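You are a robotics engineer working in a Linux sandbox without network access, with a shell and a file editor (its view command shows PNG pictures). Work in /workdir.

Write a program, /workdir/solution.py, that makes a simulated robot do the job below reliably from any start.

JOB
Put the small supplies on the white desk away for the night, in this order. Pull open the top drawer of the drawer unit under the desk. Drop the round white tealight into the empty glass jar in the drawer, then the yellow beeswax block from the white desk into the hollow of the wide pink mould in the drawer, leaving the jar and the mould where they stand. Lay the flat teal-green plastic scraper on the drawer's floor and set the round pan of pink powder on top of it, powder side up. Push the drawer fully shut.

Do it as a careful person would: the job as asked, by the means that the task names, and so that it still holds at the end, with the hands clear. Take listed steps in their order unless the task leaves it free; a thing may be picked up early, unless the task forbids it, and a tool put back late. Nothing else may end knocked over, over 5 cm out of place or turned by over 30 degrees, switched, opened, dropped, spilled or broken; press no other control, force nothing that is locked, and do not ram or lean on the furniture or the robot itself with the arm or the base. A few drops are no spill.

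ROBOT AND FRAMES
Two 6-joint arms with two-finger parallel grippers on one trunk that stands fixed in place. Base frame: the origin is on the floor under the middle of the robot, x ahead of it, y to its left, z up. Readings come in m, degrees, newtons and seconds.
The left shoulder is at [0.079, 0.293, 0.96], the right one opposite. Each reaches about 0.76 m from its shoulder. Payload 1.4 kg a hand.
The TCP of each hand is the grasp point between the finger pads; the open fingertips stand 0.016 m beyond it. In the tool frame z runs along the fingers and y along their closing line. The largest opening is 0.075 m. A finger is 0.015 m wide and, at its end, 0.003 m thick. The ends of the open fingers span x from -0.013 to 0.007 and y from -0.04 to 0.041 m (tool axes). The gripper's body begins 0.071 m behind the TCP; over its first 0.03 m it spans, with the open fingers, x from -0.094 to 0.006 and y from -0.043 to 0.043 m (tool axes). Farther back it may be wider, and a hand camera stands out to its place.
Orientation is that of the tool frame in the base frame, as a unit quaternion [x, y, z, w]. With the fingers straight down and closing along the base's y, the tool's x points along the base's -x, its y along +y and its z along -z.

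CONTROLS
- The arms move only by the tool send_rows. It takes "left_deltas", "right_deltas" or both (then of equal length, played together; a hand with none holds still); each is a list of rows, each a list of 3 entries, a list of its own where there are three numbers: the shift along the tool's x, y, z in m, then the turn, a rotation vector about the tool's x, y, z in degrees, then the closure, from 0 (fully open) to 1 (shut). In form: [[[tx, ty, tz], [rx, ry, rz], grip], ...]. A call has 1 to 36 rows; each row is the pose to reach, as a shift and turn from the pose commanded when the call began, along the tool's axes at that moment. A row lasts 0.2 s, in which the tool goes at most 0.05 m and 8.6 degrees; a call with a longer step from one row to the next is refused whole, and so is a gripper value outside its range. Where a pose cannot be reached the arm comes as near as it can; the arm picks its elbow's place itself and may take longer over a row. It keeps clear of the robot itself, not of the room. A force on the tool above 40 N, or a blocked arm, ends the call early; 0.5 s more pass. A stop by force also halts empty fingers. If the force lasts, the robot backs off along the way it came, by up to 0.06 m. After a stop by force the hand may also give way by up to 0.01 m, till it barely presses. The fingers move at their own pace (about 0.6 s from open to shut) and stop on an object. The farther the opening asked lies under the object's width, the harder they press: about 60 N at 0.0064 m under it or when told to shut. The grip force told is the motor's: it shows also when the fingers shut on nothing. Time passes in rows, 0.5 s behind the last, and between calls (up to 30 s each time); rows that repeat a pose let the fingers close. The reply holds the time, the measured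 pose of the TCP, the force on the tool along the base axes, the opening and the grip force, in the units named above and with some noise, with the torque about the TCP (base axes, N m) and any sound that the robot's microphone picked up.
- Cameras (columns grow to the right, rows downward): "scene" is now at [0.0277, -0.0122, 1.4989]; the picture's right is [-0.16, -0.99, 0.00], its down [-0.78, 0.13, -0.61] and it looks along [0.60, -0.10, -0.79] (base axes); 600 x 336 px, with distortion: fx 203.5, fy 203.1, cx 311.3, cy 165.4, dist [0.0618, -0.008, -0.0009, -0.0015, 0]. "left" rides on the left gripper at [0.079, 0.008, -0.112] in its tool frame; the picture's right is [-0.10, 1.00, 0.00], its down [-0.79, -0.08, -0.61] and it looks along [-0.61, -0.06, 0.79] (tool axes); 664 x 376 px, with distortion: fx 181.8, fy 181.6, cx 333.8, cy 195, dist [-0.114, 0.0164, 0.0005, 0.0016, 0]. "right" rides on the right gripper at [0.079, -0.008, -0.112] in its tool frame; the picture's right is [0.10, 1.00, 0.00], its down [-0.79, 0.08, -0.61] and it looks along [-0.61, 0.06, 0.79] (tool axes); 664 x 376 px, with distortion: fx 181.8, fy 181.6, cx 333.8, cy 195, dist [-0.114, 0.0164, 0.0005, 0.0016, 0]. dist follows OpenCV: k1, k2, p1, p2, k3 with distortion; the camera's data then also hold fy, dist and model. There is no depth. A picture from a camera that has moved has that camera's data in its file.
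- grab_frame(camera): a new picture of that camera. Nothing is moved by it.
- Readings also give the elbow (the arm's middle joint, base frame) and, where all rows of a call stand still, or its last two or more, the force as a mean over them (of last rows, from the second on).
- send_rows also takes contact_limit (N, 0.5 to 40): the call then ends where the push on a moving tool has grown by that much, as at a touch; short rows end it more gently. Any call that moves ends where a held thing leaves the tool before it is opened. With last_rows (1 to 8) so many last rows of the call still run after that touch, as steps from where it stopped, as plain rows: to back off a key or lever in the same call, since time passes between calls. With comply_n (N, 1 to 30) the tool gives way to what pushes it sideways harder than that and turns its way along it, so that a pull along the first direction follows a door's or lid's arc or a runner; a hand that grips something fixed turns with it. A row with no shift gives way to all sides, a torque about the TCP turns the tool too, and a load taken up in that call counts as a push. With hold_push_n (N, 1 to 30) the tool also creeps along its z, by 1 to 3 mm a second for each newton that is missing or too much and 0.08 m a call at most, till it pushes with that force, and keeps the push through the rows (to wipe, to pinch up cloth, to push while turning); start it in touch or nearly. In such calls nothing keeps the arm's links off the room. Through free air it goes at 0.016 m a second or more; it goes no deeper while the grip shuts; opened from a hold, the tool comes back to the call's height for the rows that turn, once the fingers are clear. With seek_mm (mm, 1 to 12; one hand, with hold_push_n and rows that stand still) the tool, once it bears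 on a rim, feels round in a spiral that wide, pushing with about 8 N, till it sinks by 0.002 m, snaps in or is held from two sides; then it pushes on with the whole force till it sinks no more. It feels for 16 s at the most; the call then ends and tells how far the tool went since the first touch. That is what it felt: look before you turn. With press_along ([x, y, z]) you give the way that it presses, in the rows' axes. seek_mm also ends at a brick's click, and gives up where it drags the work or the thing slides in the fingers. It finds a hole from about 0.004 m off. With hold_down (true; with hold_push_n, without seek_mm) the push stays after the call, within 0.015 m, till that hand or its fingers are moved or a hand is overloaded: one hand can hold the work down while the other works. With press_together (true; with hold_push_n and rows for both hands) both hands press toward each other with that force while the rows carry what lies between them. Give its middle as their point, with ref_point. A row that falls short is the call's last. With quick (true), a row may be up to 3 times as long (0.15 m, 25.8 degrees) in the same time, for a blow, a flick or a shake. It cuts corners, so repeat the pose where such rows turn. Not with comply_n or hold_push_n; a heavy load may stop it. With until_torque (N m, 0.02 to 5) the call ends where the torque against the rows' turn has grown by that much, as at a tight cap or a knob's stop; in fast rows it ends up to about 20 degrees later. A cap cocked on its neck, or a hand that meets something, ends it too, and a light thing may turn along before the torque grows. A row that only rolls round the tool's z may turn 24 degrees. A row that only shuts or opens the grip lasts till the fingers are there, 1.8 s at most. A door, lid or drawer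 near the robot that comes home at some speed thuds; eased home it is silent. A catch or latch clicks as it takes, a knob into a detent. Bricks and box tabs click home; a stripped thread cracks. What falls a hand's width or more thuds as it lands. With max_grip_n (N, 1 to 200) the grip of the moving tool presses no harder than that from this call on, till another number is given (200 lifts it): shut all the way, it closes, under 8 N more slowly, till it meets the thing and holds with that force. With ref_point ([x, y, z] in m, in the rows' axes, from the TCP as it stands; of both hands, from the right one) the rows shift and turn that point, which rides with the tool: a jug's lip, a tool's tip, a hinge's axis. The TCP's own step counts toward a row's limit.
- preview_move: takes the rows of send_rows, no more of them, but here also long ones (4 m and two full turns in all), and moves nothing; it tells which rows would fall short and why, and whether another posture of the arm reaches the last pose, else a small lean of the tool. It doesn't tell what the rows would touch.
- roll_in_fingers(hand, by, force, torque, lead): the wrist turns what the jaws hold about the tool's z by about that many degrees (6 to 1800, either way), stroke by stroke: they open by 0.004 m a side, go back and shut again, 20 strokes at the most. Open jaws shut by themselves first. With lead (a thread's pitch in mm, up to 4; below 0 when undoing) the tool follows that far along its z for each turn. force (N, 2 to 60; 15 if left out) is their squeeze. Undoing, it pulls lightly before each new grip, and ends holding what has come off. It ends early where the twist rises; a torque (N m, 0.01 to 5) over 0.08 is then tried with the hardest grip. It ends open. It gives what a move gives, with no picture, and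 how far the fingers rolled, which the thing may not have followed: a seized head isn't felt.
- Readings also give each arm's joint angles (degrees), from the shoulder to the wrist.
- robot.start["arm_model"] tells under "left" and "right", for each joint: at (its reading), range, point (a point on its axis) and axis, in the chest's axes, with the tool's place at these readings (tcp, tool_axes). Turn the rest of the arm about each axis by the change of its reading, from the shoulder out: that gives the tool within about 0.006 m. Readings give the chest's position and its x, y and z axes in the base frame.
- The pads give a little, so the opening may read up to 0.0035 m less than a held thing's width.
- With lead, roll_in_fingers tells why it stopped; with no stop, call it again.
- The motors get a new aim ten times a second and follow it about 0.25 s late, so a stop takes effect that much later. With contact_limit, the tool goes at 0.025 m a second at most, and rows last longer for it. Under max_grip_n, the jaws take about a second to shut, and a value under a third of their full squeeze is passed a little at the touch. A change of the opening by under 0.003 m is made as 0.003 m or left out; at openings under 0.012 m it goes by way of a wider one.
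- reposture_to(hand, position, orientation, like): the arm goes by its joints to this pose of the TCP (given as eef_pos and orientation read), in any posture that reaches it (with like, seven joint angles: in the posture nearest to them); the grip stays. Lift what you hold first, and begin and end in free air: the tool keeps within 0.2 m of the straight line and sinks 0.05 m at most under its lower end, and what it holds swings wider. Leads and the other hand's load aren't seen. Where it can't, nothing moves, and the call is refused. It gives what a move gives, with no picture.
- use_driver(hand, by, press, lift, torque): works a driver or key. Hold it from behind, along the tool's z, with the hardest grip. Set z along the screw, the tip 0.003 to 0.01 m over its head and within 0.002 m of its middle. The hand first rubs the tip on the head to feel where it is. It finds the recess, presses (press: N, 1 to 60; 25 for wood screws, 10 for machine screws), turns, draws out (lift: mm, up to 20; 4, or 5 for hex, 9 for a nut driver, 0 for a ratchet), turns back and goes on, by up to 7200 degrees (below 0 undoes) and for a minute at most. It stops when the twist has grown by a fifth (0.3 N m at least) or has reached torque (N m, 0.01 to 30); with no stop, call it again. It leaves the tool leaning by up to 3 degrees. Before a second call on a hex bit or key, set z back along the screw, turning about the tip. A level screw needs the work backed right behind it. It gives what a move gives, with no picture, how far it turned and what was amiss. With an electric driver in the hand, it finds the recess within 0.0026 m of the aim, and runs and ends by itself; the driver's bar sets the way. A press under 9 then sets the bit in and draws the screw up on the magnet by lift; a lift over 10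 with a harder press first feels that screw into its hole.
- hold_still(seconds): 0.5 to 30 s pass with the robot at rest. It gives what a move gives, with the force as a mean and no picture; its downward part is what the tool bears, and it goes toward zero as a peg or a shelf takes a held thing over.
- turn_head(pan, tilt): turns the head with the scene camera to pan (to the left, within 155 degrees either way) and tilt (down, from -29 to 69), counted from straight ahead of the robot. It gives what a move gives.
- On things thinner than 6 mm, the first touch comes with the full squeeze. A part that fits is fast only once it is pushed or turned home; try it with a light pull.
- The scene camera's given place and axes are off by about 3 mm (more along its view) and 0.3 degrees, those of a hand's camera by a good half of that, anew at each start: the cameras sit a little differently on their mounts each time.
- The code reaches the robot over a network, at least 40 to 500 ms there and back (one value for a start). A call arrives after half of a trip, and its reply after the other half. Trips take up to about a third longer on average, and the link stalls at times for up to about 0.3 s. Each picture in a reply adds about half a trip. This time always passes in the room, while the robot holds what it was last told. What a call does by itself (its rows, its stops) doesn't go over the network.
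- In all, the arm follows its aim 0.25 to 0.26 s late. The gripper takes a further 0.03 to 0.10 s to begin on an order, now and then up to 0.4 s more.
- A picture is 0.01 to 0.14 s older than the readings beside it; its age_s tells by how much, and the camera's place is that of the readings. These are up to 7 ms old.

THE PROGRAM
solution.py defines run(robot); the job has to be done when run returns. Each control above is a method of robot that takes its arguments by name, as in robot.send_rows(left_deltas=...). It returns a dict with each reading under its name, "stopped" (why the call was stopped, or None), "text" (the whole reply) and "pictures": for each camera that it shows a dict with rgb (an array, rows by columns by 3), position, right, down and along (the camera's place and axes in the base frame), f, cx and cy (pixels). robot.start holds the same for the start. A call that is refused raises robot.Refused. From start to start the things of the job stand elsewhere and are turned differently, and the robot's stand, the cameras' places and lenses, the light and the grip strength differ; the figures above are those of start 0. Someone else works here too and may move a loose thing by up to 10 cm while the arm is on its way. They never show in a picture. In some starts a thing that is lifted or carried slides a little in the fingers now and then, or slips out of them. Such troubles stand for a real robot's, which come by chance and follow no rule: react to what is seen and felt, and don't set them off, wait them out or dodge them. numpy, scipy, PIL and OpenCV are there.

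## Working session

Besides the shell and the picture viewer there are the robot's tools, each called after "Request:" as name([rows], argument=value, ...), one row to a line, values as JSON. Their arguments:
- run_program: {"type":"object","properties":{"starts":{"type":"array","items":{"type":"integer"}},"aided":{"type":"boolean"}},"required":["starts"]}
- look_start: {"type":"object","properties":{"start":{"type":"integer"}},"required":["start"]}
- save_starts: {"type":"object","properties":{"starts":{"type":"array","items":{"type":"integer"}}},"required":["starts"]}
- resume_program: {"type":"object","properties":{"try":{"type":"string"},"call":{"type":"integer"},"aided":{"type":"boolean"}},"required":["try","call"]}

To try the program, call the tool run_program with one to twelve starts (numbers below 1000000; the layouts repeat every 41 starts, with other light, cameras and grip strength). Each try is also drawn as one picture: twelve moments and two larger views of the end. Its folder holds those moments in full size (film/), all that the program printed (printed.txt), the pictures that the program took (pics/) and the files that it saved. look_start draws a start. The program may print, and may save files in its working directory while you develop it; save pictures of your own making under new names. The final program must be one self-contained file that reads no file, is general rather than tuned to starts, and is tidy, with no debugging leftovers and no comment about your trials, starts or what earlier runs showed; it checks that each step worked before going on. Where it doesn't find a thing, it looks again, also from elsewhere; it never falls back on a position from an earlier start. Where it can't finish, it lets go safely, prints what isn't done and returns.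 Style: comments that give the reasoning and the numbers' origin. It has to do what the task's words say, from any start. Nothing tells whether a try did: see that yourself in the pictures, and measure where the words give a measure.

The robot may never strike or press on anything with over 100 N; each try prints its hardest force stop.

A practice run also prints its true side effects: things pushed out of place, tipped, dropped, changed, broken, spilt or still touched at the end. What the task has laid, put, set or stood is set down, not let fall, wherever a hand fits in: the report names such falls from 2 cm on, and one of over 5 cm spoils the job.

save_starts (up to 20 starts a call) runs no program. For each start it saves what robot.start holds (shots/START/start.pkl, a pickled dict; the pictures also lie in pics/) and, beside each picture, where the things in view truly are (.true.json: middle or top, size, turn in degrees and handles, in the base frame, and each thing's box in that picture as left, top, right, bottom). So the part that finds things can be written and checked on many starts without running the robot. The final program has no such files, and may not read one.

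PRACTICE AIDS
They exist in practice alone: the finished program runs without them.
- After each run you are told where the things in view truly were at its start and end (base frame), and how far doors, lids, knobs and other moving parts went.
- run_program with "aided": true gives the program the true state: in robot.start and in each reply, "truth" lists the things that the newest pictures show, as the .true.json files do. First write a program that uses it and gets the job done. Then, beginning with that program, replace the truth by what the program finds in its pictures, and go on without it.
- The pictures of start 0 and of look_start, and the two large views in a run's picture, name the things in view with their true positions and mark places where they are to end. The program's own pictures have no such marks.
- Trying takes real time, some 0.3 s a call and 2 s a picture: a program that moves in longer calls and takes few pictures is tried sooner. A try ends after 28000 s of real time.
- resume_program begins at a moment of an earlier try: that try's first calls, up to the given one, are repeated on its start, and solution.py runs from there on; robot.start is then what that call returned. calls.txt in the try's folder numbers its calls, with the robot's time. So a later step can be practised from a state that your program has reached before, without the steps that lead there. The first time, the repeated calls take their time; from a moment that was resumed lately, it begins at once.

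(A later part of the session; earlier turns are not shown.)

```bash
cd /workdir; cat src/p3_arm.py src/p4_view.py
```

```text
# -------------------------------------------------------------------- an arm
# A joint comes to rest this far short of its command, against the way it last moved (friction).
DEAD_BAND = rad([0.22, 0.68, 0.65, 0.42, 0.38, 0.3])
LEVER = np.array([0.45, 0.45, 0.35, 0.25, 0.18, 0.1])      # m of travel for a radian of each joint
FULL_OPEN = 0.075


class Arm:
    """One arm. Postures `q` are joint readings; poses are where the tool truly is."""

    def __init__(self, robot, hand, world):
        self.robot, self.hand, self.world = robot, hand, world
        self.other = None
        # The true tool axes differ from the read ones by an offset in each of tool_angles(),
        # while the TCP stays within a few mm. The offsets are learnt from the hand's pictures.
        self.offset, self.offset_cov = np.zeros(4), np.eye(4) * rad(2.0) ** 2
        self.shift = np.zeros(3)
        self.band = np.stack([-DEAD_BAND, DEAD_BAND])
        self.grip, self.load = 0.0, np.zeros((0, 4))
        self.note(robot.start)
        self.command = self.q.copy()

    def note(self, reply):
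        self.reply = reply
        self.pos = np.array(reply[self.hand + "_eef_pos"], float)
        self.q = inverse(self.hand, self.pos, Rotation.from_quat(reply[self.hand + "_orientation"]).as_matrix())
        self.width = reply[self.hand + "_width"]

    def pose(self, q=None):
        q = self.q if q is None else q
        return forward(self.hand, q)[0] + self.shift, tool_axes(*np.moveaxis(tool_angles(q) + self.offset, -1, 0))

    def solve(self, pos, rot):
        pos = pos - self.shift
        angles = wrist_angles(self.hand, pos, rot)[1] - self.offset
        return inverse(self.hand, pos, tool_axes(*np.moveaxis(angles, -1, 0)))

    # ---- clearance
    def spheres(self, q, width=None):
        """Centres and radii: fingertips, the rest of the hand, what it holds, and the arm."""
        pad = [0, (self.width if width is None else width) / 2, 0, 0]
        fingers = np.stack([FINGER + pad, (FINGER + pad) * [1, -1, 1, 1]], 1).reshape(-1, 4)
        balls = np.vstack([fingers, BODY, CAMERA_BALL * [1, SIDE[self.hand], 1, 1], self.load])
        (pos, rot), points = self.pose(q), forward(self.hand, q)[2]
        on_hand = pos[..., None, :] + balls[:, :3] @ np.swapaxes(rot, -1, -2)
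        first, second, share = LINKS[:, 0].astype(int), LINKS[:, 1].astype(int), LINKS[:, 2:3]
        on_arm = points[..., first, :] * (1 - share) + points[..., second, :] * share
        return np.concatenate([on_hand, on_arm], -2), np.r_[balls[:, 3], LINKS[:, 3]]

    def clearance(self, q, width=None, skip=(), touch=()):
        """The least gap to anything, for each posture; -1 where a joint is out of range. Solids in
        `skip` do not count, those in `touch` only for what lies behind the fingertips."""
        q = np.asarray(q)
        gaps = np.full(q.shape[:-1], -1.0)
        valid = slack(q) > 0
        if not valid.any():
            return gaps
        centres, radii = self.spheres(q[valid], width)
        centres = centres.astype(np.float32)
        least = np.full(len(centres), 1.0)
        for name, solid in self.world.solids(skip).items():
            gap = distance(centres, np.float32(solid)) - radii
            if name == "platform":
                gap[:, -1] = 1.0            # the upper arm is mounted on it
            least = np.minimum(least, gap[:, TIPS if name in touch else 0:].min(1))
        theirs, their_radii = self.other.spheres(self.other.q)
        for centre, radius in zip(theirs[-len(LINKS) - 8::2], their_radii[-len(LINKS) - 8::2]):
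            gap = np.linalg.norm(centres[:, ::2] - centre, axis=-1) - radii[::2] - radius
            least = np.minimum(least, gap.min(1) - 0.04)
        # The camera on its rod can fold back against its own arm.
        camera = centres[:, 2 * len(FINGER) + len(BODY), None]
        gap = np.linalg.norm(camera - centres[:, -len(LINKS) + 1:], axis=-1) - radii[-len(LINKS) + 1:]
        gaps[valid] = np.minimum(least, gap.min(1) - CAMERA_BALL[3])
        return gaps

    # ---- moving
    def send(self, commands, grips, **limits):
        """Play commanded postures as rows. False if the robot stopped or fell short."""
        for start in range(0, len(commands), 36):
            pos0, rot0, _ = forward(self.hand, self.command)
            pos, rot, _ = forward(self.hand, commands[start:start + 36])
            turns = Rotation.from_matrix(rot0.T @ rot).as_rotvec(degrees=True)
            rows = [[shift.tolist(), spin.tolist(), float(grip)]
                    for shift, spin, grip in zip((pos - pos0) @ rot0, turns, grips[start:])]
            reply = self.robot.send_rows(**{self.hand + "_deltas": rows}, **limits)
            self.note(reply)
            self.other.note(reply)
            if reply["stopped"] or "out of reach" in reply["text"]:
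                self.command = self.q.copy()        # the robot now holds about where it is
                return False
            self.command = commands[start:start + 36][-1]
        return True

    def follow(self, path, speed=0.15, free=True, press=0.0):
        """Go through the postures of `path` at `speed` (m/s), easing in and out. Each joint is
        commanded ahead by its dead band; in `free` air the band is measured anew afterwards.
        To bear on something, the commands lie `press` (m) below the path."""
        path = np.vstack([self.q, path])
        pos, rot, _ = forward(self.hand, path)
        spin = Rotation.from_matrix(np.swapaxes(rot[:-1], 1, 2) @ rot[1:]).magnitude()
        # Turning counts as 0.33 m a radian, which keeps a row under the robot's 8.6 degrees.
        steps = np.max([np.linalg.norm(np.diff(pos, axis=0), axis=1), 0.33 * spin,
                        0.25 * np.abs(np.diff(path, axis=0)).max(1)], axis=0)
        along = np.r_[0, np.cumsum(steps + 1e-9)]
        count = int(np.ceil(along[-1] / (0.2 * speed))) + 1
        pace = np.minimum(1, 0.4 * np.minimum(np.arange(count + 1) + 1, np.arange(count, -1, -1) + 1))
        pace = np.r_[pace[:-1], pace[-2:-1], pace[-1:]] if count > 3 else pace
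        marks = np.cumsum(pace) / pace.sum() * along[-1]
        wanted = np.stack([np.interp(marks, along, joint) for joint in path.T], 1)
        lead, commands = self.command - self.q, []
        for step, q in zip(np.diff(np.vstack([self.q, wanted]), axis=0), wanted):
            lead = np.clip(lead + 10 * step, *self.band)
            commands.append(q + lead)
        if press:
            pos, rot, _ = forward(self.hand, np.array(commands))
            commands = inverse(self.hand, pos - press * UP, rot)
        before = self.q
        done = self.send(self.spaced(commands), [self.grip] * 1000)
        if done and free:
            last = path[-1] - np.array([np.interp(along[-1] - 0.015, along, joint) for joint in path.T])
            moved = (np.abs(last) > rad(0.2)) & (np.abs(self.q - before) > rad(0.2))
            lag = np.clip(self.command - self.q, -2.5 * DEAD_BAND, 2.5 * DEAD_BAND)
            self.band[0] = np.where(moved & (last < 0), np.minimum(lag, 0), self.band[0])
            self.band[1] = np.where(moved & (last > 0), np.maximum(lag, 0), self.band[1])
        return done

    def spaced(self, commands):
        """The commands, with more put between any two that are too far apart for one row."""
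        rows = [self.command]
        for q in commands:
            (pos0, pos1), (rot0, rot1), _ = forward(self.hand, np.stack([rows[-1], q]))
            size = max(np.linalg.norm(pos1 - pos0) / 0.044, Rotation.from_matrix(rot0.T @ rot1).magnitude() / rad(7.6))
            rows.extend(np.linspace(rows[-1], q, int(size) + 2)[1:])
        return np.array(rows[1:])

    def line(self, pos, rot=None):
        """Postures along the straight way from here to a pose."""
        pos0, rot0 = self.pose()
        rot = rot0 if rot is None else rot
        spin = Rotation.from_matrix(rot0.T @ rot).as_rotvec()
        count = int(max(np.linalg.norm(pos - pos0) / 0.01, np.linalg.norm(spin) / 0.05)) + 2
        share = np.linspace(0, 1, count)[1:, None]
        return self.solve(pos0 + share * (pos - pos0), rot0 @ Rotation.from_rotvec(share * spin).as_matrix())

    def move(self, pos, rot=None, speed=0.08, free=True, press=0.0):
        """Go straight to a pose, as far as the joints allow."""
        path = self.line(pos, rot)
        return self.follow(np.clip(path, Q_LOW - rad(2), Q_HIGH + rad(2)), speed, free, press)

    def nudge(self, shift):
        """Move the command on by `shift`, slowly, wherever the arm itself has got to."""
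        pos, rot, _ = forward(self.hand, self.command)
        rows = inverse(self.hand, pos + np.linspace(0, 1, 4)[1:, None] * shift, np.stack([rot] * 3))
        return self.send(np.clip(rows, Q_LOW - rad(2), Q_HIGH + rad(2)), [self.grip] * 3)

    def touch_down(self, pos, rot, most=0.02):
        """Go down to a pose and on, by `most` at the most, until something bears the hand. The arm
        is soft (about 0.4 N a mm), so the readings falling behind tell of the touch."""
        for depth in np.arange(0.007, most + 0.0069, 0.007):
            self.move(pos - depth * UP, rot, 0.04, free=False)
            if self.pose()[0][2] > pos[2] - depth + 0.0035:
                return True
        return False

    def fingers(self, opening, force=None):
        """Open to a width, or with `force` shut on whatever lies between the pads."""
        self.grip = 1.0 if force else float(np.clip(1 - opening / FULL_OPEN, 0, 1))
        limits = {"max_grip_n": force} if force else {}
        rows = 7 if force else 3
        self.send(np.tile(self.command, (rows, 1)), [self.grip] * rows, **limits)


# -------------------------------------------------------------- finding a way
def find_way(start, goal, postures, gap_at, low, high, rng):
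    """A clear way between two points of some space, by two random trees that grow together.
    `postures` maps points to joint angles and `gap_at` postures to their spare clearance."""
    def steps(a, b):
        qa, qb = postures(np.stack([a, b]))
        return np.linspace(a, b, int(max(np.abs((qb - qa) * LEVER).sum(), 0.2 * np.abs(b - a).max()) / 0.015) + 2)

    def reach(a, b):
        """The last clear point on the way from a to b, and whether that is b."""
        points = steps(a, b)
        q = postures(points)
        bad = gap_at(q) < 0
        bad[1:] |= np.abs(np.diff(q, axis=0)).max(1) > 0.35
        bad[0] = False
        return (points[max(bad.argmax() - 2, 0)], False) if bad.any() else (b, True)

    trees = [[(start, None)], [(goal, None)]]
    way = [start, goal] if reach(start, goal)[1] else None
    for count in range(500):
        if way:
            break
        grown, other = trees[count % 2], trees[1 - count % 2]
        spread = rng.choice([0.08, 0.16, 0.3]) * (high - low)
        aim = np.clip(start + rng.random() * (goal - start) + rng.normal(size=len(start)) * spread, low, high)
        ends = []
        for tree in (grown, other):
            near = min(tree, key=lambda node: np.abs((node[0] - aim) / (high - low)).sum())
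            aim, met = reach(near[0], aim)
            tree.append((aim, near))
            ends.append(tree[-1])
        if met:
            halves = [[], []]
            for half, node in zip(halves, ends[::-1] if count % 2 else ends):
                while node:
                    half.append(node[0])
                    node = node[1]
            way = halves[0][::-1] + halves[1][1:]
    if way is None:
        return None
    for _ in range(40 if len(way) > 2 else 0):      # take short cuts
        i, j = np.sort(rng.integers(0, len(way) - 1, 2))
        a, b = (way[k] + rng.random() * (way[k + 1] - way[k]) for k in (i, j))
        if i < j and reach(a, b)[1]:
            way = way[:i + 1] + [a, b] + way[j + 1:]
    return postures(np.vstack([steps(a, b)[1:] for a, b in zip(way, way[1:])]))


# ------------------------------------------------------------------ pictures
class View:
    """A picture with its camera. `hidden` marks where the robot itself is in the way."""

    def __init__(self, picture):
        self.rgb = picture["rgb"].astype(np.float32)
        self.grey = self.rgb.mean(2)
        self.focal = np.array([picture["f"], picture.get("fy", picture["f"])])
        self.centre = np.array([picture["cx"], picture["cy"]])
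        self.dist = np.array(picture.get("dist", np.zeros(5)), float)
        self.pos = np.array(picture["position"], float)
        self.rot = Rotation.from_matrix(np.stack([picture[k] for k in ("right", "down", "along")], 1)).as_matrix()
        self.hidden = np.zeros(self.grey.shape, np.uint8)

    def pixels(self, local):
        """Pixels of points given in the camera's own axes; far outside where there are none."""
        xy = local[..., :2] / np.maximum(local[..., 2:], 1e-4)
        x, y, r2 = xy[..., 0], xy[..., 1], (xy ** 2).sum(-1)
        k1, k2, p1, p2, _ = self.dist
        bent = xy * (1 + k1 * r2 + k2 * r2 * r2)[..., None] + np.stack(
            [2 * p1 * x * y + p2 * (r2 + 2 * x * x), p1 * (r2 + 2 * y * y) + 2 * p2 * x * y], -1)
        return np.where((r2 < 5.5)[..., None], bent * self.focal + self.centre, -999.0)

    def project(self, points):
        return self.pixels((points - self.pos) @ self.rot)

    def at(self, uv, image):
        """The image between its pixels; NaN outside of it and behind the robot."""
        place = [uv[..., 1], uv[..., 0]]
        blocked = map_coordinates(self.hidden, place, order=0, cval=1) > 0
        return np.where(blocked, np.nan, map_coordinates(image, place, order=1, mode="nearest"))

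    def sample(self, points, image):
        return self.at(self.project(points), image)

    def hide_balls(self, centres, radii):
        """Mark spheres as hidden, by their outline as seen from the camera."""
        angles = np.linspace(0, 2 * np.pi, 14)[:, None]
        for centre, radius in zip(centres, radii):
            sight = centre - self.pos
            side = unit(np.cross(sight, [0.3, 0.5, 0.8]))
            rim = centre + radius * (np.cos(angles) * side + np.sin(angles) * np.cross(unit(sight), side))
            self.hide_hull(rim)

    def hide_hull(self, points, grow=0):
        uv = self.project(points)
        uv = uv[uv[:, 0] > -999]
        if len(uv) > 2:
            hull = cv2.convexHull(np.round(uv).astype(np.int32))
            cv2.fillConvexPoly(self.hidden, hull, 1)
            if grow:
                cv2.polylines(self.hidden, [hull], True, 1, 2 * grow)

    def hide_robot(self, arms):
        x, y, z = combos([-0.08, 0.16], np.linspace(-0.42, 0.42, 15), [0.865, 0.9])
        self.hide_hull(np.stack([x, y, z], 1))
        for arm in arms:
            centres, radii = arm.spheres(arm.q)
            shoulder, elbow = forward(arm.hand, arm.q)[2][:2]
            self.hide_balls(centres, radii + 0.012)
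            self.hide_balls(shoulder + np.linspace(-0.15, 1, 8)[:, None] * (elbow - shoulder), [0.052] * 8)

    def segments(self):
        """Straight edges: for each, the normal of its plane of sight, the ray to its middle
        (both in the camera's axes) and the angle that it spans."""
        x, y = np.meshgrid(np.arange(-420.0, 420), np.arange(-260.0, 240))
        focal = self.focal[0]
        uv = self.pixels(np.stack([x / focal, y / focal, np.ones_like(x)], -1)).astype(np.float32)
        flat = cv2.remap(self.grey, uv[..., 0], uv[..., 1], cv2.INTER_CUBIC, borderMode=cv2.BORDER_REPLICATE)
        found = cv2.createLineSegmentDetector(cv2.LSD_REFINE_STD, 0.8, 0.8, 1.0).detect(
            flat.clip(0, 255).astype(np.uint8))[0]
        ends = np.zeros((0, 2, 2)) if found is None else found.reshape(-1, 2, 2)
        rays = unit(np.concatenate([(ends - [420, 260]) / focal, np.ones(ends.shape[:2] + (1,))], -1))
        share = np.linspace(0, 1, 9)[:, None]
        along = self.pixels(rays[:, :1] * (1 - share) + rays[:, 1:] * share)
        normals = np.cross(rays[:, 0], rays[:, 1])
        span = np.linalg.norm(normals, axis=1)
        keep = (span > 0.07) & (np.isnan(self.at(along, self.grey)).mean(1) < 0.3)
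        return unit(normals[keep]), unit(rays[keep].sum(1)), span[keep]


def robust_step(residual, jacobian, sigma, prior_info, prior_pull, scale):
    """One Gauss-Newton step in which residuals well beyond `scale` lose their weight."""
    weight = 1 / (1 + (residual / scale) ** 2) ** 2 / sigma ** 2
    info = jacobian.T @ (jacobian * weight[:, None]) + prior_info
    return -np.linalg.solve(info, jacobian.T @ (weight * residual) + prior_info @ prior_pull), info


def learn_tilt(arm, view):
    """Most straight edges in the room run along the desk's three axes. How they lie in a hand's
    picture tells the hand's true orientation to about 0.3 degrees, and so the arm's offsets."""
    normals, middles, span = view.segments()
    sigma = np.hypot(0.004 / span, 0.004)           # 0.75 px over the length, and 0.25 degrees
    angles = tool_angles(arm.q)
    in_tool = tool_axes(*angles).T @ view.rot

    def misfit(offset):
        axes = (tool_axes(*(angles + offset)) @ in_tool).T @ arm.world.axes
        return normals @ axes / np.maximum(np.sqrt(1 - (middles @ axes) ** 2), 0.2)

    # Play in the gears shifts the offsets a little from posture to posture.
    cov = arm.offset_cov + np.eye(4) * rad(0.25) ** 2
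    offset, rows, info = arm.offset.copy(), np.arange(len(span)), np.linalg.inv(cov)
    for width in (0.06, 0.03, 0.015, 0.008, 0.004, 0, 0, 0):
        all_three = misfit(offset)
        nearest = np.abs(all_three).argmin(1)
        residual = all_three[rows, nearest]
        jacobian = np.stack([(misfit(offset + 1e-5 * e)[rows, nearest] - residual) / 1e-5 for e in np.eye(4)], 1)
        step, info = robust_step(residual, jacobian, sigma, np.linalg.inv(cov), offset - arm.offset,
                                 2 * np.hypot(sigma, width))
        offset += step
    arm.offset, arm.offset_cov = offset, np.linalg.inv(info)


def hand_view(arm, picture):
    """The view of a hand's camera, put where the camera truly is."""
    view = View(picture)
    pos, read, _ = forward(arm.hand, arm.q)
    view.hide_robot([arm.other])
    for side in (1, -1):                            # its own fingers and body
        pad = arm.width / 2
        finger = [[x, side * (pad + y), z] for x, z, thick in ((0.007, 0.016, 0.003), (-0.006, 0.016, 0.003),
                  (0.008, -0.058, 0.026), (-0.095, -0.058, 0.026)) for y in (0, thick)]
        view.hide_hull(pos + np.array(finger) @ read.T, grow=5)
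    body = np.stack(combos([-0.095, 0.008], [-0.048, 0.048], [-0.056, -0.087]), 1)
    view.hide_hull(pos + body @ read.T, grow=4)
    column = np.stack(combos([-0.06, -0.012], [-0.032, 0.032], [-0.08, -0.11, -0.13]), 1)
    view.hide_hull(pos + column @ read.T, grow=4)
    learn_tilt(arm, view)
    error = arm.pose()[1] @ read.T
    view.pos, view.rot = pos + arm.shift + error @ (view.pos - pos), error @ view.rot
    return view


def edge_offsets(view, uv, normals, image, reach):
    """Where along each normal (px, within `reach`) the image falls most steeply, and how steeply."""
    steps = np.arange(-reach, reach + 0.1, 0.5)
    profile = view.at(uv[:, None] + steps[:, None] * normals[:, None], image)
    fall = gaussian_filter1d(-np.gradient(profile, 0.5, axis=1), 1.0, axis=1, truncate=2)
    blocked = np.isnan(fall[:, len(steps) // 2])
    fall = np.nan_to_num(fall)
    k, rows = fall[:, 1:-1].argmax(1) + 1, np.arange(len(uv))
    before, peak, after = fall[rows, k - 1], fall[rows, k], fall[rows, k + 1]
    shift = 0.25 * (before - after) / np.minimum(before - 2 * peak + after, -1e-6)
    return steps[k] + shift.clip(-0.5, 0.5), np.where(blocked | (before == 0) | (after == 0), 0, peak)


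def box_mean(image, rows, cols, least=0.25):
    """For each cell, the mean of `image` over the given offsets (from, to); NaN where less than
    the share `least` of them was seen."""
    kernel = np.zeros((2 * max(np.abs(rows)) + 1, 2 * max(np.abs(cols)) + 1), np.float32)
    r, c = kernel.shape[0] // 2, kernel.shape[1] // 2
    kernel[r + rows[0]:r + rows[1] + 1, c + cols[0]:c + cols[1] + 1] = 1
    return kernel_mean(image, kernel, least)


def kernel_mean(image, kernel, least):
    kernel = np.float32(kernel / kernel.sum())
    total, seen = (cv2.filter2D(np.float32(layer), -1, kernel, borderType=cv2.BORDER_CONSTANT)
                   for layer in (np.nan_to_num(image), np.isfinite(image)))
    return np.where(seen > least, total / np.maximum(seen, 1e-3), np.nan)


# ------------------------------------------------------------ finding the desk
def find_desk(view):
    """The desk frame (origin, heading) from the free corner of the white top, or None."""
    # The room's level edges run two ways, at right angles: this gives the heading but for quarter turns.
    normals, _, span = view.segments()
    level = np.cross(normals @ view.rot.T, UP)
    headings, trial = np.arctan2(level[:, 1], level[:, 0]), rad(np.arange(0, 90, 0.25))
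    votes = (span * np.exp(-(wrap(trial[:, None] - headings, np.pi / 2) / rad(1.2)) ** 2)).sum(1)
    light, cell = np.log(view.rgb[..., 2] + 8), 0.005        # blue parts the white top best from the beige floor
    a, u = np.meshgrid(*[np.arange(-1.3, 1.3, cell)] * 2, indexing="ij")
    best = (0.0, None, None)
    for heading in trial[votes.argmax()] + np.arange(4) * np.pi / 2:
        plane = np.stack([a, u, np.full_like(a, DESK_TOP)], -1) @ turn(2, heading).T
        top = view.sample(plane, light)
        # A corner is bright inside both of its edges, and the strip behind the front edge is even.
        front = box_mean(top, (-6, -2), (-110, -4)) - box_mean(top, (2, 6), (-110, -4))
        end = box_mean(top, (-60, -4), (-6, -2)) - box_mean(top, (-60, -4), (2, 6))
        beyond = np.nan_to_num(box_mean(top, (-6, -2), (4, 24)) - box_mean(top, (2, 6), (4, 24)))
        rough = box_mean(np.abs(top - box_mean(top, (-3, 3), (-3, 3))), (-60, -4), (-100, -4))
        score = np.nan_to_num(np.minimum(front, end) + 0.3 * (front + end) - np.abs(beyond) - 5 * rough, nan=-1)
        score[np.hypot(a, u - DESK_END) > 0.9] = -1          # the handle is within the robot's reach
        k = np.unravel_index(score.argmax(), score.shape)
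        if score[k] > best[0]:
            best = (score[k], plane[k], heading)
    if best[1] is None:
        return None
    # Fit the two edges to a fraction of a pixel. Points and outward normals are from the corner.
    front, end = np.linspace(-0.7, -0.01, 70), np.linspace(-0.33, -0.01, 40)
    points = np.vstack([np.outer(front, [0, 1, 0]), np.outer(end, [1, 0, 0])])
    outward = np.repeat([[1, 0, 0], [0, 1, 0]], [len(front), len(end)], axis=0)
    fit = np.r_[best[1][:2], best[2]]

    def place(x, shift=0.0):
        return view.project(np.r_[x[:2], DESK_TOP] + (points + shift) @ turn(2, x[2]).T)

    for reach in (4, 3, 2, 2):
        uv = place(fit)
        run = unit(place(fit, 0.001 * np.cross(UP, outward)) - uv)
        normals = np.stack([-run[:, 1], run[:, 0]], 1)
        offset, strength = edge_offsets(view, uv, normals, view.grey, reach)
        jacobian = np.stack([((place(fit + 1e-5 * e) - uv) * normals).sum(1) / 1e-5 for e in np.eye(3)], 1)
        good = strength > 3
        if min(good[:len(front)].sum(), good[len(front):].sum()) < 8:
            return None
        fit += robust_step(-offset[good], jacobian[good], 0.3, np.eye(3), np.zeros(3), reach / 2)[0]
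    return np.r_[fit[:2], 0] - turn(2, fit[2]) @ [DESK_EDGE, DESK_END, 0], wrap(fit[2])
```

```bash
cd /workdir; cat src/p6_drawer.py src/p7_plan.py
```

```text
# ------------------------------------------------------------------ travelling
def parked(hand):
    """Folded, hand down, swung out to its own side: clear of the work and of the head's view."""
    return rad([88.0 * SIDE[hand], -5, 98, 80, 0, 0])


def travel(arm, goal, rng, margin=0.025):
    """Take an empty hand to a posture, round everything that is known."""
    ends = np.stack([arm.q, goal])
    for share in (1.0, 0.6, 0.3):
        way = find_way(arm.q, goal, lambda q: q, spare_gap(arm, ends, share * margin), Q_LOW, Q_HIGH, rng)
        if way is not None:
            return arm.follow(way, 0.2)
    raise Trouble("no clear way for the %s arm" % arm.hand)


def carry(arm, pos, heading, tilt, rng):
    """Take a held thing to a pose, level all the way. Where it can be done, the way stays low over
    the desk and the drawer, so that nothing could fall to the floor."""
    base = mount(arm.hand) * [1, 1, 0]

    def polar(p, yaw):
        bearing = np.arctan2(*(p - base)[1::-1])
        return np.array([bearing, np.hypot(*(p - base)[:2]), p[2], wrap(yaw - bearing)])

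    def postures(x):
        p = base + np.stack([x[:, 1] * np.cos(x[:, 0]), x[:, 1] * np.sin(x[:, 0]), x[:, 2]], 1)
        return arm.solve(p, pointing(x[:, 0] + x[:, 3], tilt))

    here, rot = arm.pose()
    ends = np.stack([polar(here, heading_of(rot)), polar(pos, heading)])
    allowed = arm.world.overhang(np.stack([here, pos])).max() + 0.005
    for margin, over, top in ((0.02, allowed, 0.87), (0.01, allowed, 0.87), (0.01, 1.0, 0.95), (0.004, 1.0, 1.0)):
        spare = spare_gap(arm, postures(ends), margin)
        way = find_way(*ends, postures, lambda q: np.minimum(spare(q), over - arm.world.overhang(arm.pose(q)[0])),
                       np.array([-2.0, 0.12, 0.56, -2.2]), np.array([2.0, 0.72, top, 2.2]), rng)
        if way is not None:
            return arm.follow(way, 0.15)
    raise Trouble("no clear way for the %s arm" % arm.hand)


def spare_gap(arm, ends, margin):
    """Clearance beyond the margin. Near an end that is itself tighter, the margin shrinks to suit."""
    tight = arm.clearance(np.clip(ends, Q_LOW + 1e-3, Q_HIGH - 1e-3)) - 0.002

    def gap_at(q):
        away = np.abs((q[:, None] - ends) * LEVER).sum(-1)
        near = np.where(away.min(1, keepdims=True) < 0.04, np.clip(q, Q_LOW + 1e-3, Q_HIGH - 1e-3), q)
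        return arm.clearance(near) - np.minimum(margin, (tight + 0.1 * away).min(1))
    return gap_at


# ------------------------------------------------------------------ the drawer
DRAWER_JAW = 0.042          # the opening that comes at the handle or the panel


def drawer_holds(world):
    """Ways to hold the shut drawer: TCP, tool axes, thickness held and a cost for each."""
    # The bar, from the front and above. The hand may be swung about its closing line.
    u, pitch, swing, flip = combos([-0.04, -0.02, 0, 0.02, 0.04], rad(np.arange(10, 71, 10)),
                                   rad(np.arange(-50, 51, 10)), [0, np.pi])
    facing = np.array([[0, 0, -1.0], [1, 0, 0], [0, -1, 0]])
    rot = turn(1, -pitch) @ facing @ turn(1, swing) @ turn(2, flip)
    bar = (world.point(0.0, u, BAR_Z) + 0.002 * (world.axes @ rot)[..., 2], world.axes @ rot,
           np.full(len(u), BAR_WIDTH), 0.3 * swing ** 2 + 2 * np.abs(u) + 0.2 * (pitch - 0.5) ** 2)
    # The top edge of the front panel, from above; of use once the drawer is out from under the desk.
    u, swing, flip = combos(np.arange(-0.15, 0.151, 0.03), rad(np.arange(-30, 51, 10)), [0.5 * np.pi, -0.5 * np.pi])
    rot = world.axes @ pointing(flip, swing)
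    panel = (world.point((PANEL_FACE + PANEL_BACK) / 2, u, PANEL_TOP - 0.017) - TIP * rot[..., 2], rot,
             np.full(len(u), PANEL_FACE - PANEL_BACK), 0.25 + 0.3 * swing ** 2 + np.abs(u))
    return [np.concatenate(pair) for pair in zip(bar, panel)]


def plan_slide(arms, world, goal):
    """The hold that takes the drawer toward the opening `goal` in the fewest grips: the arm, its
    pose, the thickness held and the opening at which it has to let go."""
    pos, rot, thick, cost = drawer_holds(world)
    now, out = world.opening, world.axes[:, 0]
    stops = np.linspace(now, goal, int(abs(goal - now) / 0.03) + 2)
    gaps = []
    try:
        for stop in stops:
            world.slide_to(stop)
            at = pos + stop * out
            gaps.append([np.min([
                arm.clearance(arm.solve(at, rot), DRAWER_JAW, skip=("handle",), touch=("front_wall",)) + 0.002,
                arm.clearance(arm.solve(at - 0.05 * rot[..., 2], rot), DRAWER_JAW),
                slack(arm.solve(at, rot)) * 0.15 + 0.002], axis=0) for arm in arms])
    finally:
        world.slide_to(now)
    gaps = np.array(gaps)                           # stop, arm, hold
    # Backward from the goal: the cheapest chain of grips from each stop on.
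    rest, first = np.r_[np.full(len(stops) - 1, np.inf), 0.0], {}
    for i in range(len(stops) - 2, -1, -1):
        least = np.minimum.accumulate(gaps[i:], axis=0)[1:]
        total = np.where(least > 0.005, 1 + cost + 0.006 / np.clip(least, 1e-3, 0.02), np.inf) + rest[i + 1:, None, None]
        rest[i], first[i] = total.min(), np.unravel_index(total.argmin(), total.shape)
    if not np.isfinite(rest[0]):
        return None
    span, which, k = first[0]
    return arms[which], pos[k] + now * out, rot[k], thick[k], stops[span + 1]


def viewpoint(arms, target, ranges):
    """The arm and posture from which a hand's camera best sees `target`, clear of its own fingers
    and from one of the given distances (the first is the one wanted)."""
    best = (np.inf, None, None)
    for arm in arms:
        bearing = np.arctan2(*(target - mount(arm.hand))[1::-1])
        yaw, tilt, far = combos(bearing + rad(np.arange(-90, 91, 22.5)), rad(np.arange(-30, 61, 10)), ranges)
        rot = pointing(yaw, tilt)
        sight = apply(rot, SIGHT)
        q = arm.solve(target - far[:, None] * sight - apply(rot, CAMERA_BALL[:3] * [1, 0, 1]), rot)
        line = target - np.linspace(0.15, 1, 18)[:, None, None] * far[:, None] * sight
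        open_view = np.min([distance(line, solid).min(0) for solid in arm.world.solids(SIZE).values()], axis=0)
        cost = (3 * (1 + sight[:, 2]) + 4 * np.abs(far - ranges[0]) + 0.3 * np.abs((q - arm.q) * LEVER).sum(1)
                + 10 * np.maximum(0.04 - open_view, 0))
        cost[(arm.clearance(q) < 0.025) | (slack(q) < rad(3)) | (open_view < 0.005)] = np.inf
        if cost.min() < best[0]:
            best = (cost.min(), arm, q[cost.argmin()])
    return best[1:]


# ------------------------------------------------------- picking and placing
# A thing is taken with a level closing line and set down with the hand at the same tilt, so that
# it stays level. Far places need a tilted hand, near ones an upright one.
TILTS = rad(np.arange(-25, 61, 5))
HEADINGS = rad(np.arange(0, 360, 15))
HOVER = 0.05                # the hand looks from this far above its grasp
# How high above a thing's foot the fingertips take it. The tealight and the block are held by
# their upper part, so that they hang well into the jar and the mould.
TIP_HEIGHT = {"tealight": 0.006, "block": 0.003, "scraper": 0.0, "pan": 0.0}
SUPPORTS = ("desk", "floor", "cord")      # what the fingertips may touch at a grasp


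def grasp(thing, foot, heading, tilt):
    """TCP and tool axes that hold `thing`, with its foot at `foot`, by its middle."""
    rot, low = pointing(heading, tilt), TIP_HEIGHT[thing.name]
    middle = (low + thing.height) / 2
    beyond = (middle - low - 0.0065 * np.abs(np.sin(tilt))) / np.cos(tilt)     # a tip is 13 mm wide
    return foot + middle * UP + (beyond - TIP)[..., None] * rot[..., 2], rot


def grasp_headings(thing):
    """The headings at which the jaws meet two opposite sides, and the width between these."""
    if thing.round:
        return HEADINGS, np.full(len(HEADINGS), thing.width)
    quarters = np.arange(4) if thing.length < FULL_OPEN - 0.02 else np.array([0, 2])
    return thing.yaw + quarters * np.pi / 2, np.where(quarters % 2, thing.length, thing.width)


def pose_costs(arm, pos, rot, width, skip, touch, rise=HOVER):
    """For hand poses that are come to from `rise` above: a cost that grows as the hand nears
    other things or a joint its end; infinite where it cannot go."""
    low, high = arm.solve(pos, rot), arm.solve(pos + rise * UP, rot)
    spare = np.minimum(np.minimum(slack(low), slack(high)), slack(arm.solve(pos - 0.012 * UP, rot)))
    cost, valid = np.full(spare.shape, np.inf), spare > 0
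    gap = np.minimum(arm.clearance(low[valid], width, skip, touch), arm.clearance(high[valid], width, skip, touch))
    cost[valid] = np.where(gap > 0.002, 0.004 / np.clip(gap, 0.002, 0.02) + 0.02 / (np.minimum(spare[valid], 0.3) + 0.03), np.inf)
    return cost


def hold_costs(arm, thing, feet, headings, width, skip, touch):
    """pose_costs for holding `thing` at each of `feet`, as [tilt, foot, heading]."""
    tilt, foot, heading = np.meshgrid(TILTS, np.arange(len(feet)), headings, indexing="ij")
    pos, rot = grasp(thing, feet[foot], heading, tilt)
    return pose_costs(arm, pos, rot, width, (thing.name, "strip") + skip, touch) + 0.4 * (tilt - 0.2) ** 2


def pick_costs(arm, thing):
    """As [tilt, heading], with the headings of grasp_headings()."""
    headings, widths = grasp_headings(thing)
    costs = [hold_costs(arm, thing, thing.pos[None], headings, jaw, (), SUPPORTS)[:, 0] + extra
             for jaw, extra in ((FULL_OPEN, 0.0), (widths.max() + 0.014, 0.3))]
    return np.minimum(*costs) + 20 * (widths - widths.min())


def free_spots(world, thing, a, u, z, room):
    """Of a grid of places, those that leave `room` between `thing` and every other thing."""
    spots = world.point(*combos(a, u), z)
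    gaps = [distance(spots + 0.003 * UP, other.solid()) for other in world.things.values() if other is not thing]
    return spots[np.min(gaps + [np.ones(len(spots))], axis=0) > np.hypot(thing.length, thing.width) / 2 + room]


def home(world, thing):
    """Where the foot of `thing` may be when it is let go, and what the hand may meet there (solids
    to skip, and to touch)."""
    if thing.name == "tealight":        # fingers that opened inside the jar would wedge in it
        jar = world.things["jar"]
        return jar.pos[None] + (jar.height - TIP_HEIGHT["tealight"] + 0.003) * UP, (), ("jar",)
    if thing.name == "block":           # the hollow is some 25 mm deep
        return world.things["mould"].pos[None] + 0.018 * UP, ("mould",), ()
    if thing.name == "pan":
        scraper = world.things["scraper"]
        return scraper.pos[None] + scraper.height * UP, (), ("scraper",)
    a = np.arange(0.06, world.opening + INNER_FRONT - 0.07, 0.03)
    return free_spots(world, thing, a, np.arange(-0.09, 0.091, 0.03), FLOOR_Z, 0.025), (), ("floor",)


class Move:
    """One pick and place: the grasp, and the foot and heading at which the hand lets go."""

    def __init__(self, arm, thing, tilt, heading, foot, end_heading, final):
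        self.arm, self.name, self.tilt, self.heading = arm, thing.name, tilt, heading
        self.foot, self.end_heading, self.final = foot, end_heading, final


def lowest(costs):
    return np.unravel_index(costs.argmin(), costs.shape)


def plan_move(arms, world, thing):
    """The move that takes `thing` home; where no one grasp suits both ends, a move to a place on
    the desk from which another does. None if the thing cannot be taken where it lies."""
    headings = grasp_headings(thing)[0]
    picks = np.array([pick_costs(arm, thing) for arm in arms])                  # arm, tilt, heading
    if not np.isfinite(picks).any():
        return None
    feet, skip, touch = home(world, thing)
    jaw = thing.width + 0.014
    ends = np.array([hold_costs(arm, thing, feet, HEADINGS, jaw, skip, touch) for arm in arms])
    if not np.isfinite(ends).any():
        raise Trouble("no hand reaches the place for the " + thing.name)
    if thing.name == "scraper":         # leave the pan a choice of tilts
        ends += 2.0 / (1 + np.isfinite(ends).any(3).sum((0, 1)))[:, None]
    direct = picks.min(2) + ends.min((2, 3))
    if direct.min() < ends.min() + picks.min() + 1.5:
        k, t = lowest(direct)
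        foot, end = lowest(ends[k, t])
        return Move(arms[k], thing, TILTS[t], headings[picks[k, t].argmin()], feet[foot], HEADINGS[end], True)
    spots = free_spots(world, thing, np.arange(-0.27, -0.06, 0.05), np.arange(-0.45, 0.18, 0.05), DESK_TOP, 0.03)
    table = np.array([hold_costs(arm, thing, spots, HEADINGS, FULL_OPEN, (), SUPPORTS) for arm in arms])
    table = table + np.linalg.norm(spots - thing.pos, axis=1)[:, None]
    first = table + picks.min(2)[..., None, None]                               # arm, tilt, spot, heading
    second = (table + ends.min((2, 3))[..., None, None]).min((0, 1))            # spot, heading
    # The second grasp may come from any side that the thing's shape allows. A long thing will not
    # lie exactly as planned, so the neighbouring headings have to do as well.
    if thing.round:
        second = second.min(1, keepdims=True)
    else:
        second = np.minimum(second, np.roll(second, len(HEADINGS) // 2, 1))
        second = second + 0.3 * np.minimum(np.maximum(np.roll(second, 1, 1), np.roll(second, -1, 1)), 6)
    across = np.abs(np.sin(headings[picks.argmin(2)] - thing.yaw)) > 0.5
    total = first + np.where(across[..., None, None], np.roll(second, len(HEADINGS) // 4, 1), second)
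    if not np.isfinite(total).any():
        return None
    k, t, spot, end = lowest(total)
    return Move(arms[k], thing, TILTS[t], headings[picks[k, t].argmin()], spots[spot], HEADINGS[end], False)


def plan_drag(arms, world, thing):
    """For a thing that no level grasp reaches: the arm, the pose in which its shut fingers press on
    the thing's top, and the straight shift that brings the thing to where it can be taken."""
    angle, far = combos(rad(np.arange(0, 360, 20)), [0.05, 0.09, 0.13, 0.17, 0.21, 0.25])
    shifts = far[:, None] * np.stack([np.cos(angle), np.sin(angle), 0 * angle], 1)
    ways = thing.pos + np.linspace(0, 1, 12)[:, None, None] * shifts + 0.003 * UP
    room = np.min([distance(ways, solid) for name, solid in world.solids((thing.name, "strip")).items()
                   if name not in ("desk", "floor")], axis=0) - np.hypot(thing.length, thing.width) / 2
    clear = (room >= np.minimum(0.008, room[0] - 0.001)).all(0) & (world.overhang(ways[-1]) == 0)
    shifts, far = shifts[clear], far[clear]
    if not len(shifts):
        return None
    # The thing may turn a little as it slides, so it should be easy to take at those headings too.
    headings = grasp_headings(thing)[0]
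    gain = 4 * np.min([np.linalg.norm(thing.pos + shifts - mount(arm.hand), axis=1) for arm in arms], axis=0) + 3 * far
    for twist in rad([-15, 0, 15]):
        costs = [hold_costs(arm, thing, thing.pos + shifts, headings + twist, FULL_OPEN, (), SUPPORTS) for arm in arms]
        gain += np.minimum(np.min(costs, axis=(0, 1, 3)), 3)
    for shift in shifts[np.argsort(gain)[:12]]:
        best = (np.inf, None)
        for arm in arms:
            toward = unit((thing.pos - mount(arm.hand)) * [1, 1, 0])
            yaw, tilt, roll, short = combos(np.arctan2(toward[1], toward[0]) + rad([-30, -15, 0, 15, 30]),
                                            rad(np.arange(0, 71, 5)), rad(np.arange(-100, 101, 20)), [0, 0.008])
            rot = pointing(yaw, tilt) @ turn(2, roll)
            corner = 0.0065 * np.abs(rot[:, 2, 0]) + 0.003 * np.abs(rot[:, 2, 1])
            pos = thing.pos - short[:, None] * toward + (thing.height + corner)[:, None] * UP - TIP * rot[..., 2]
            cost = 0.5 * tilt ** 2 + 30 * short + np.max(
                [pose_costs(arm, pos + share * shift, rot, 0.0, (thing.name, "strip"), SUPPORTS)
                 for share in (0, 0.33, 0.67, 1)], axis=0)
            if cost.min() < best[0]:
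                best = (cost.min(), (arm, pos[cost.argmin()], rot[cost.argmin()], shift))
        if best[1]:
            return best[1]
    return None
```

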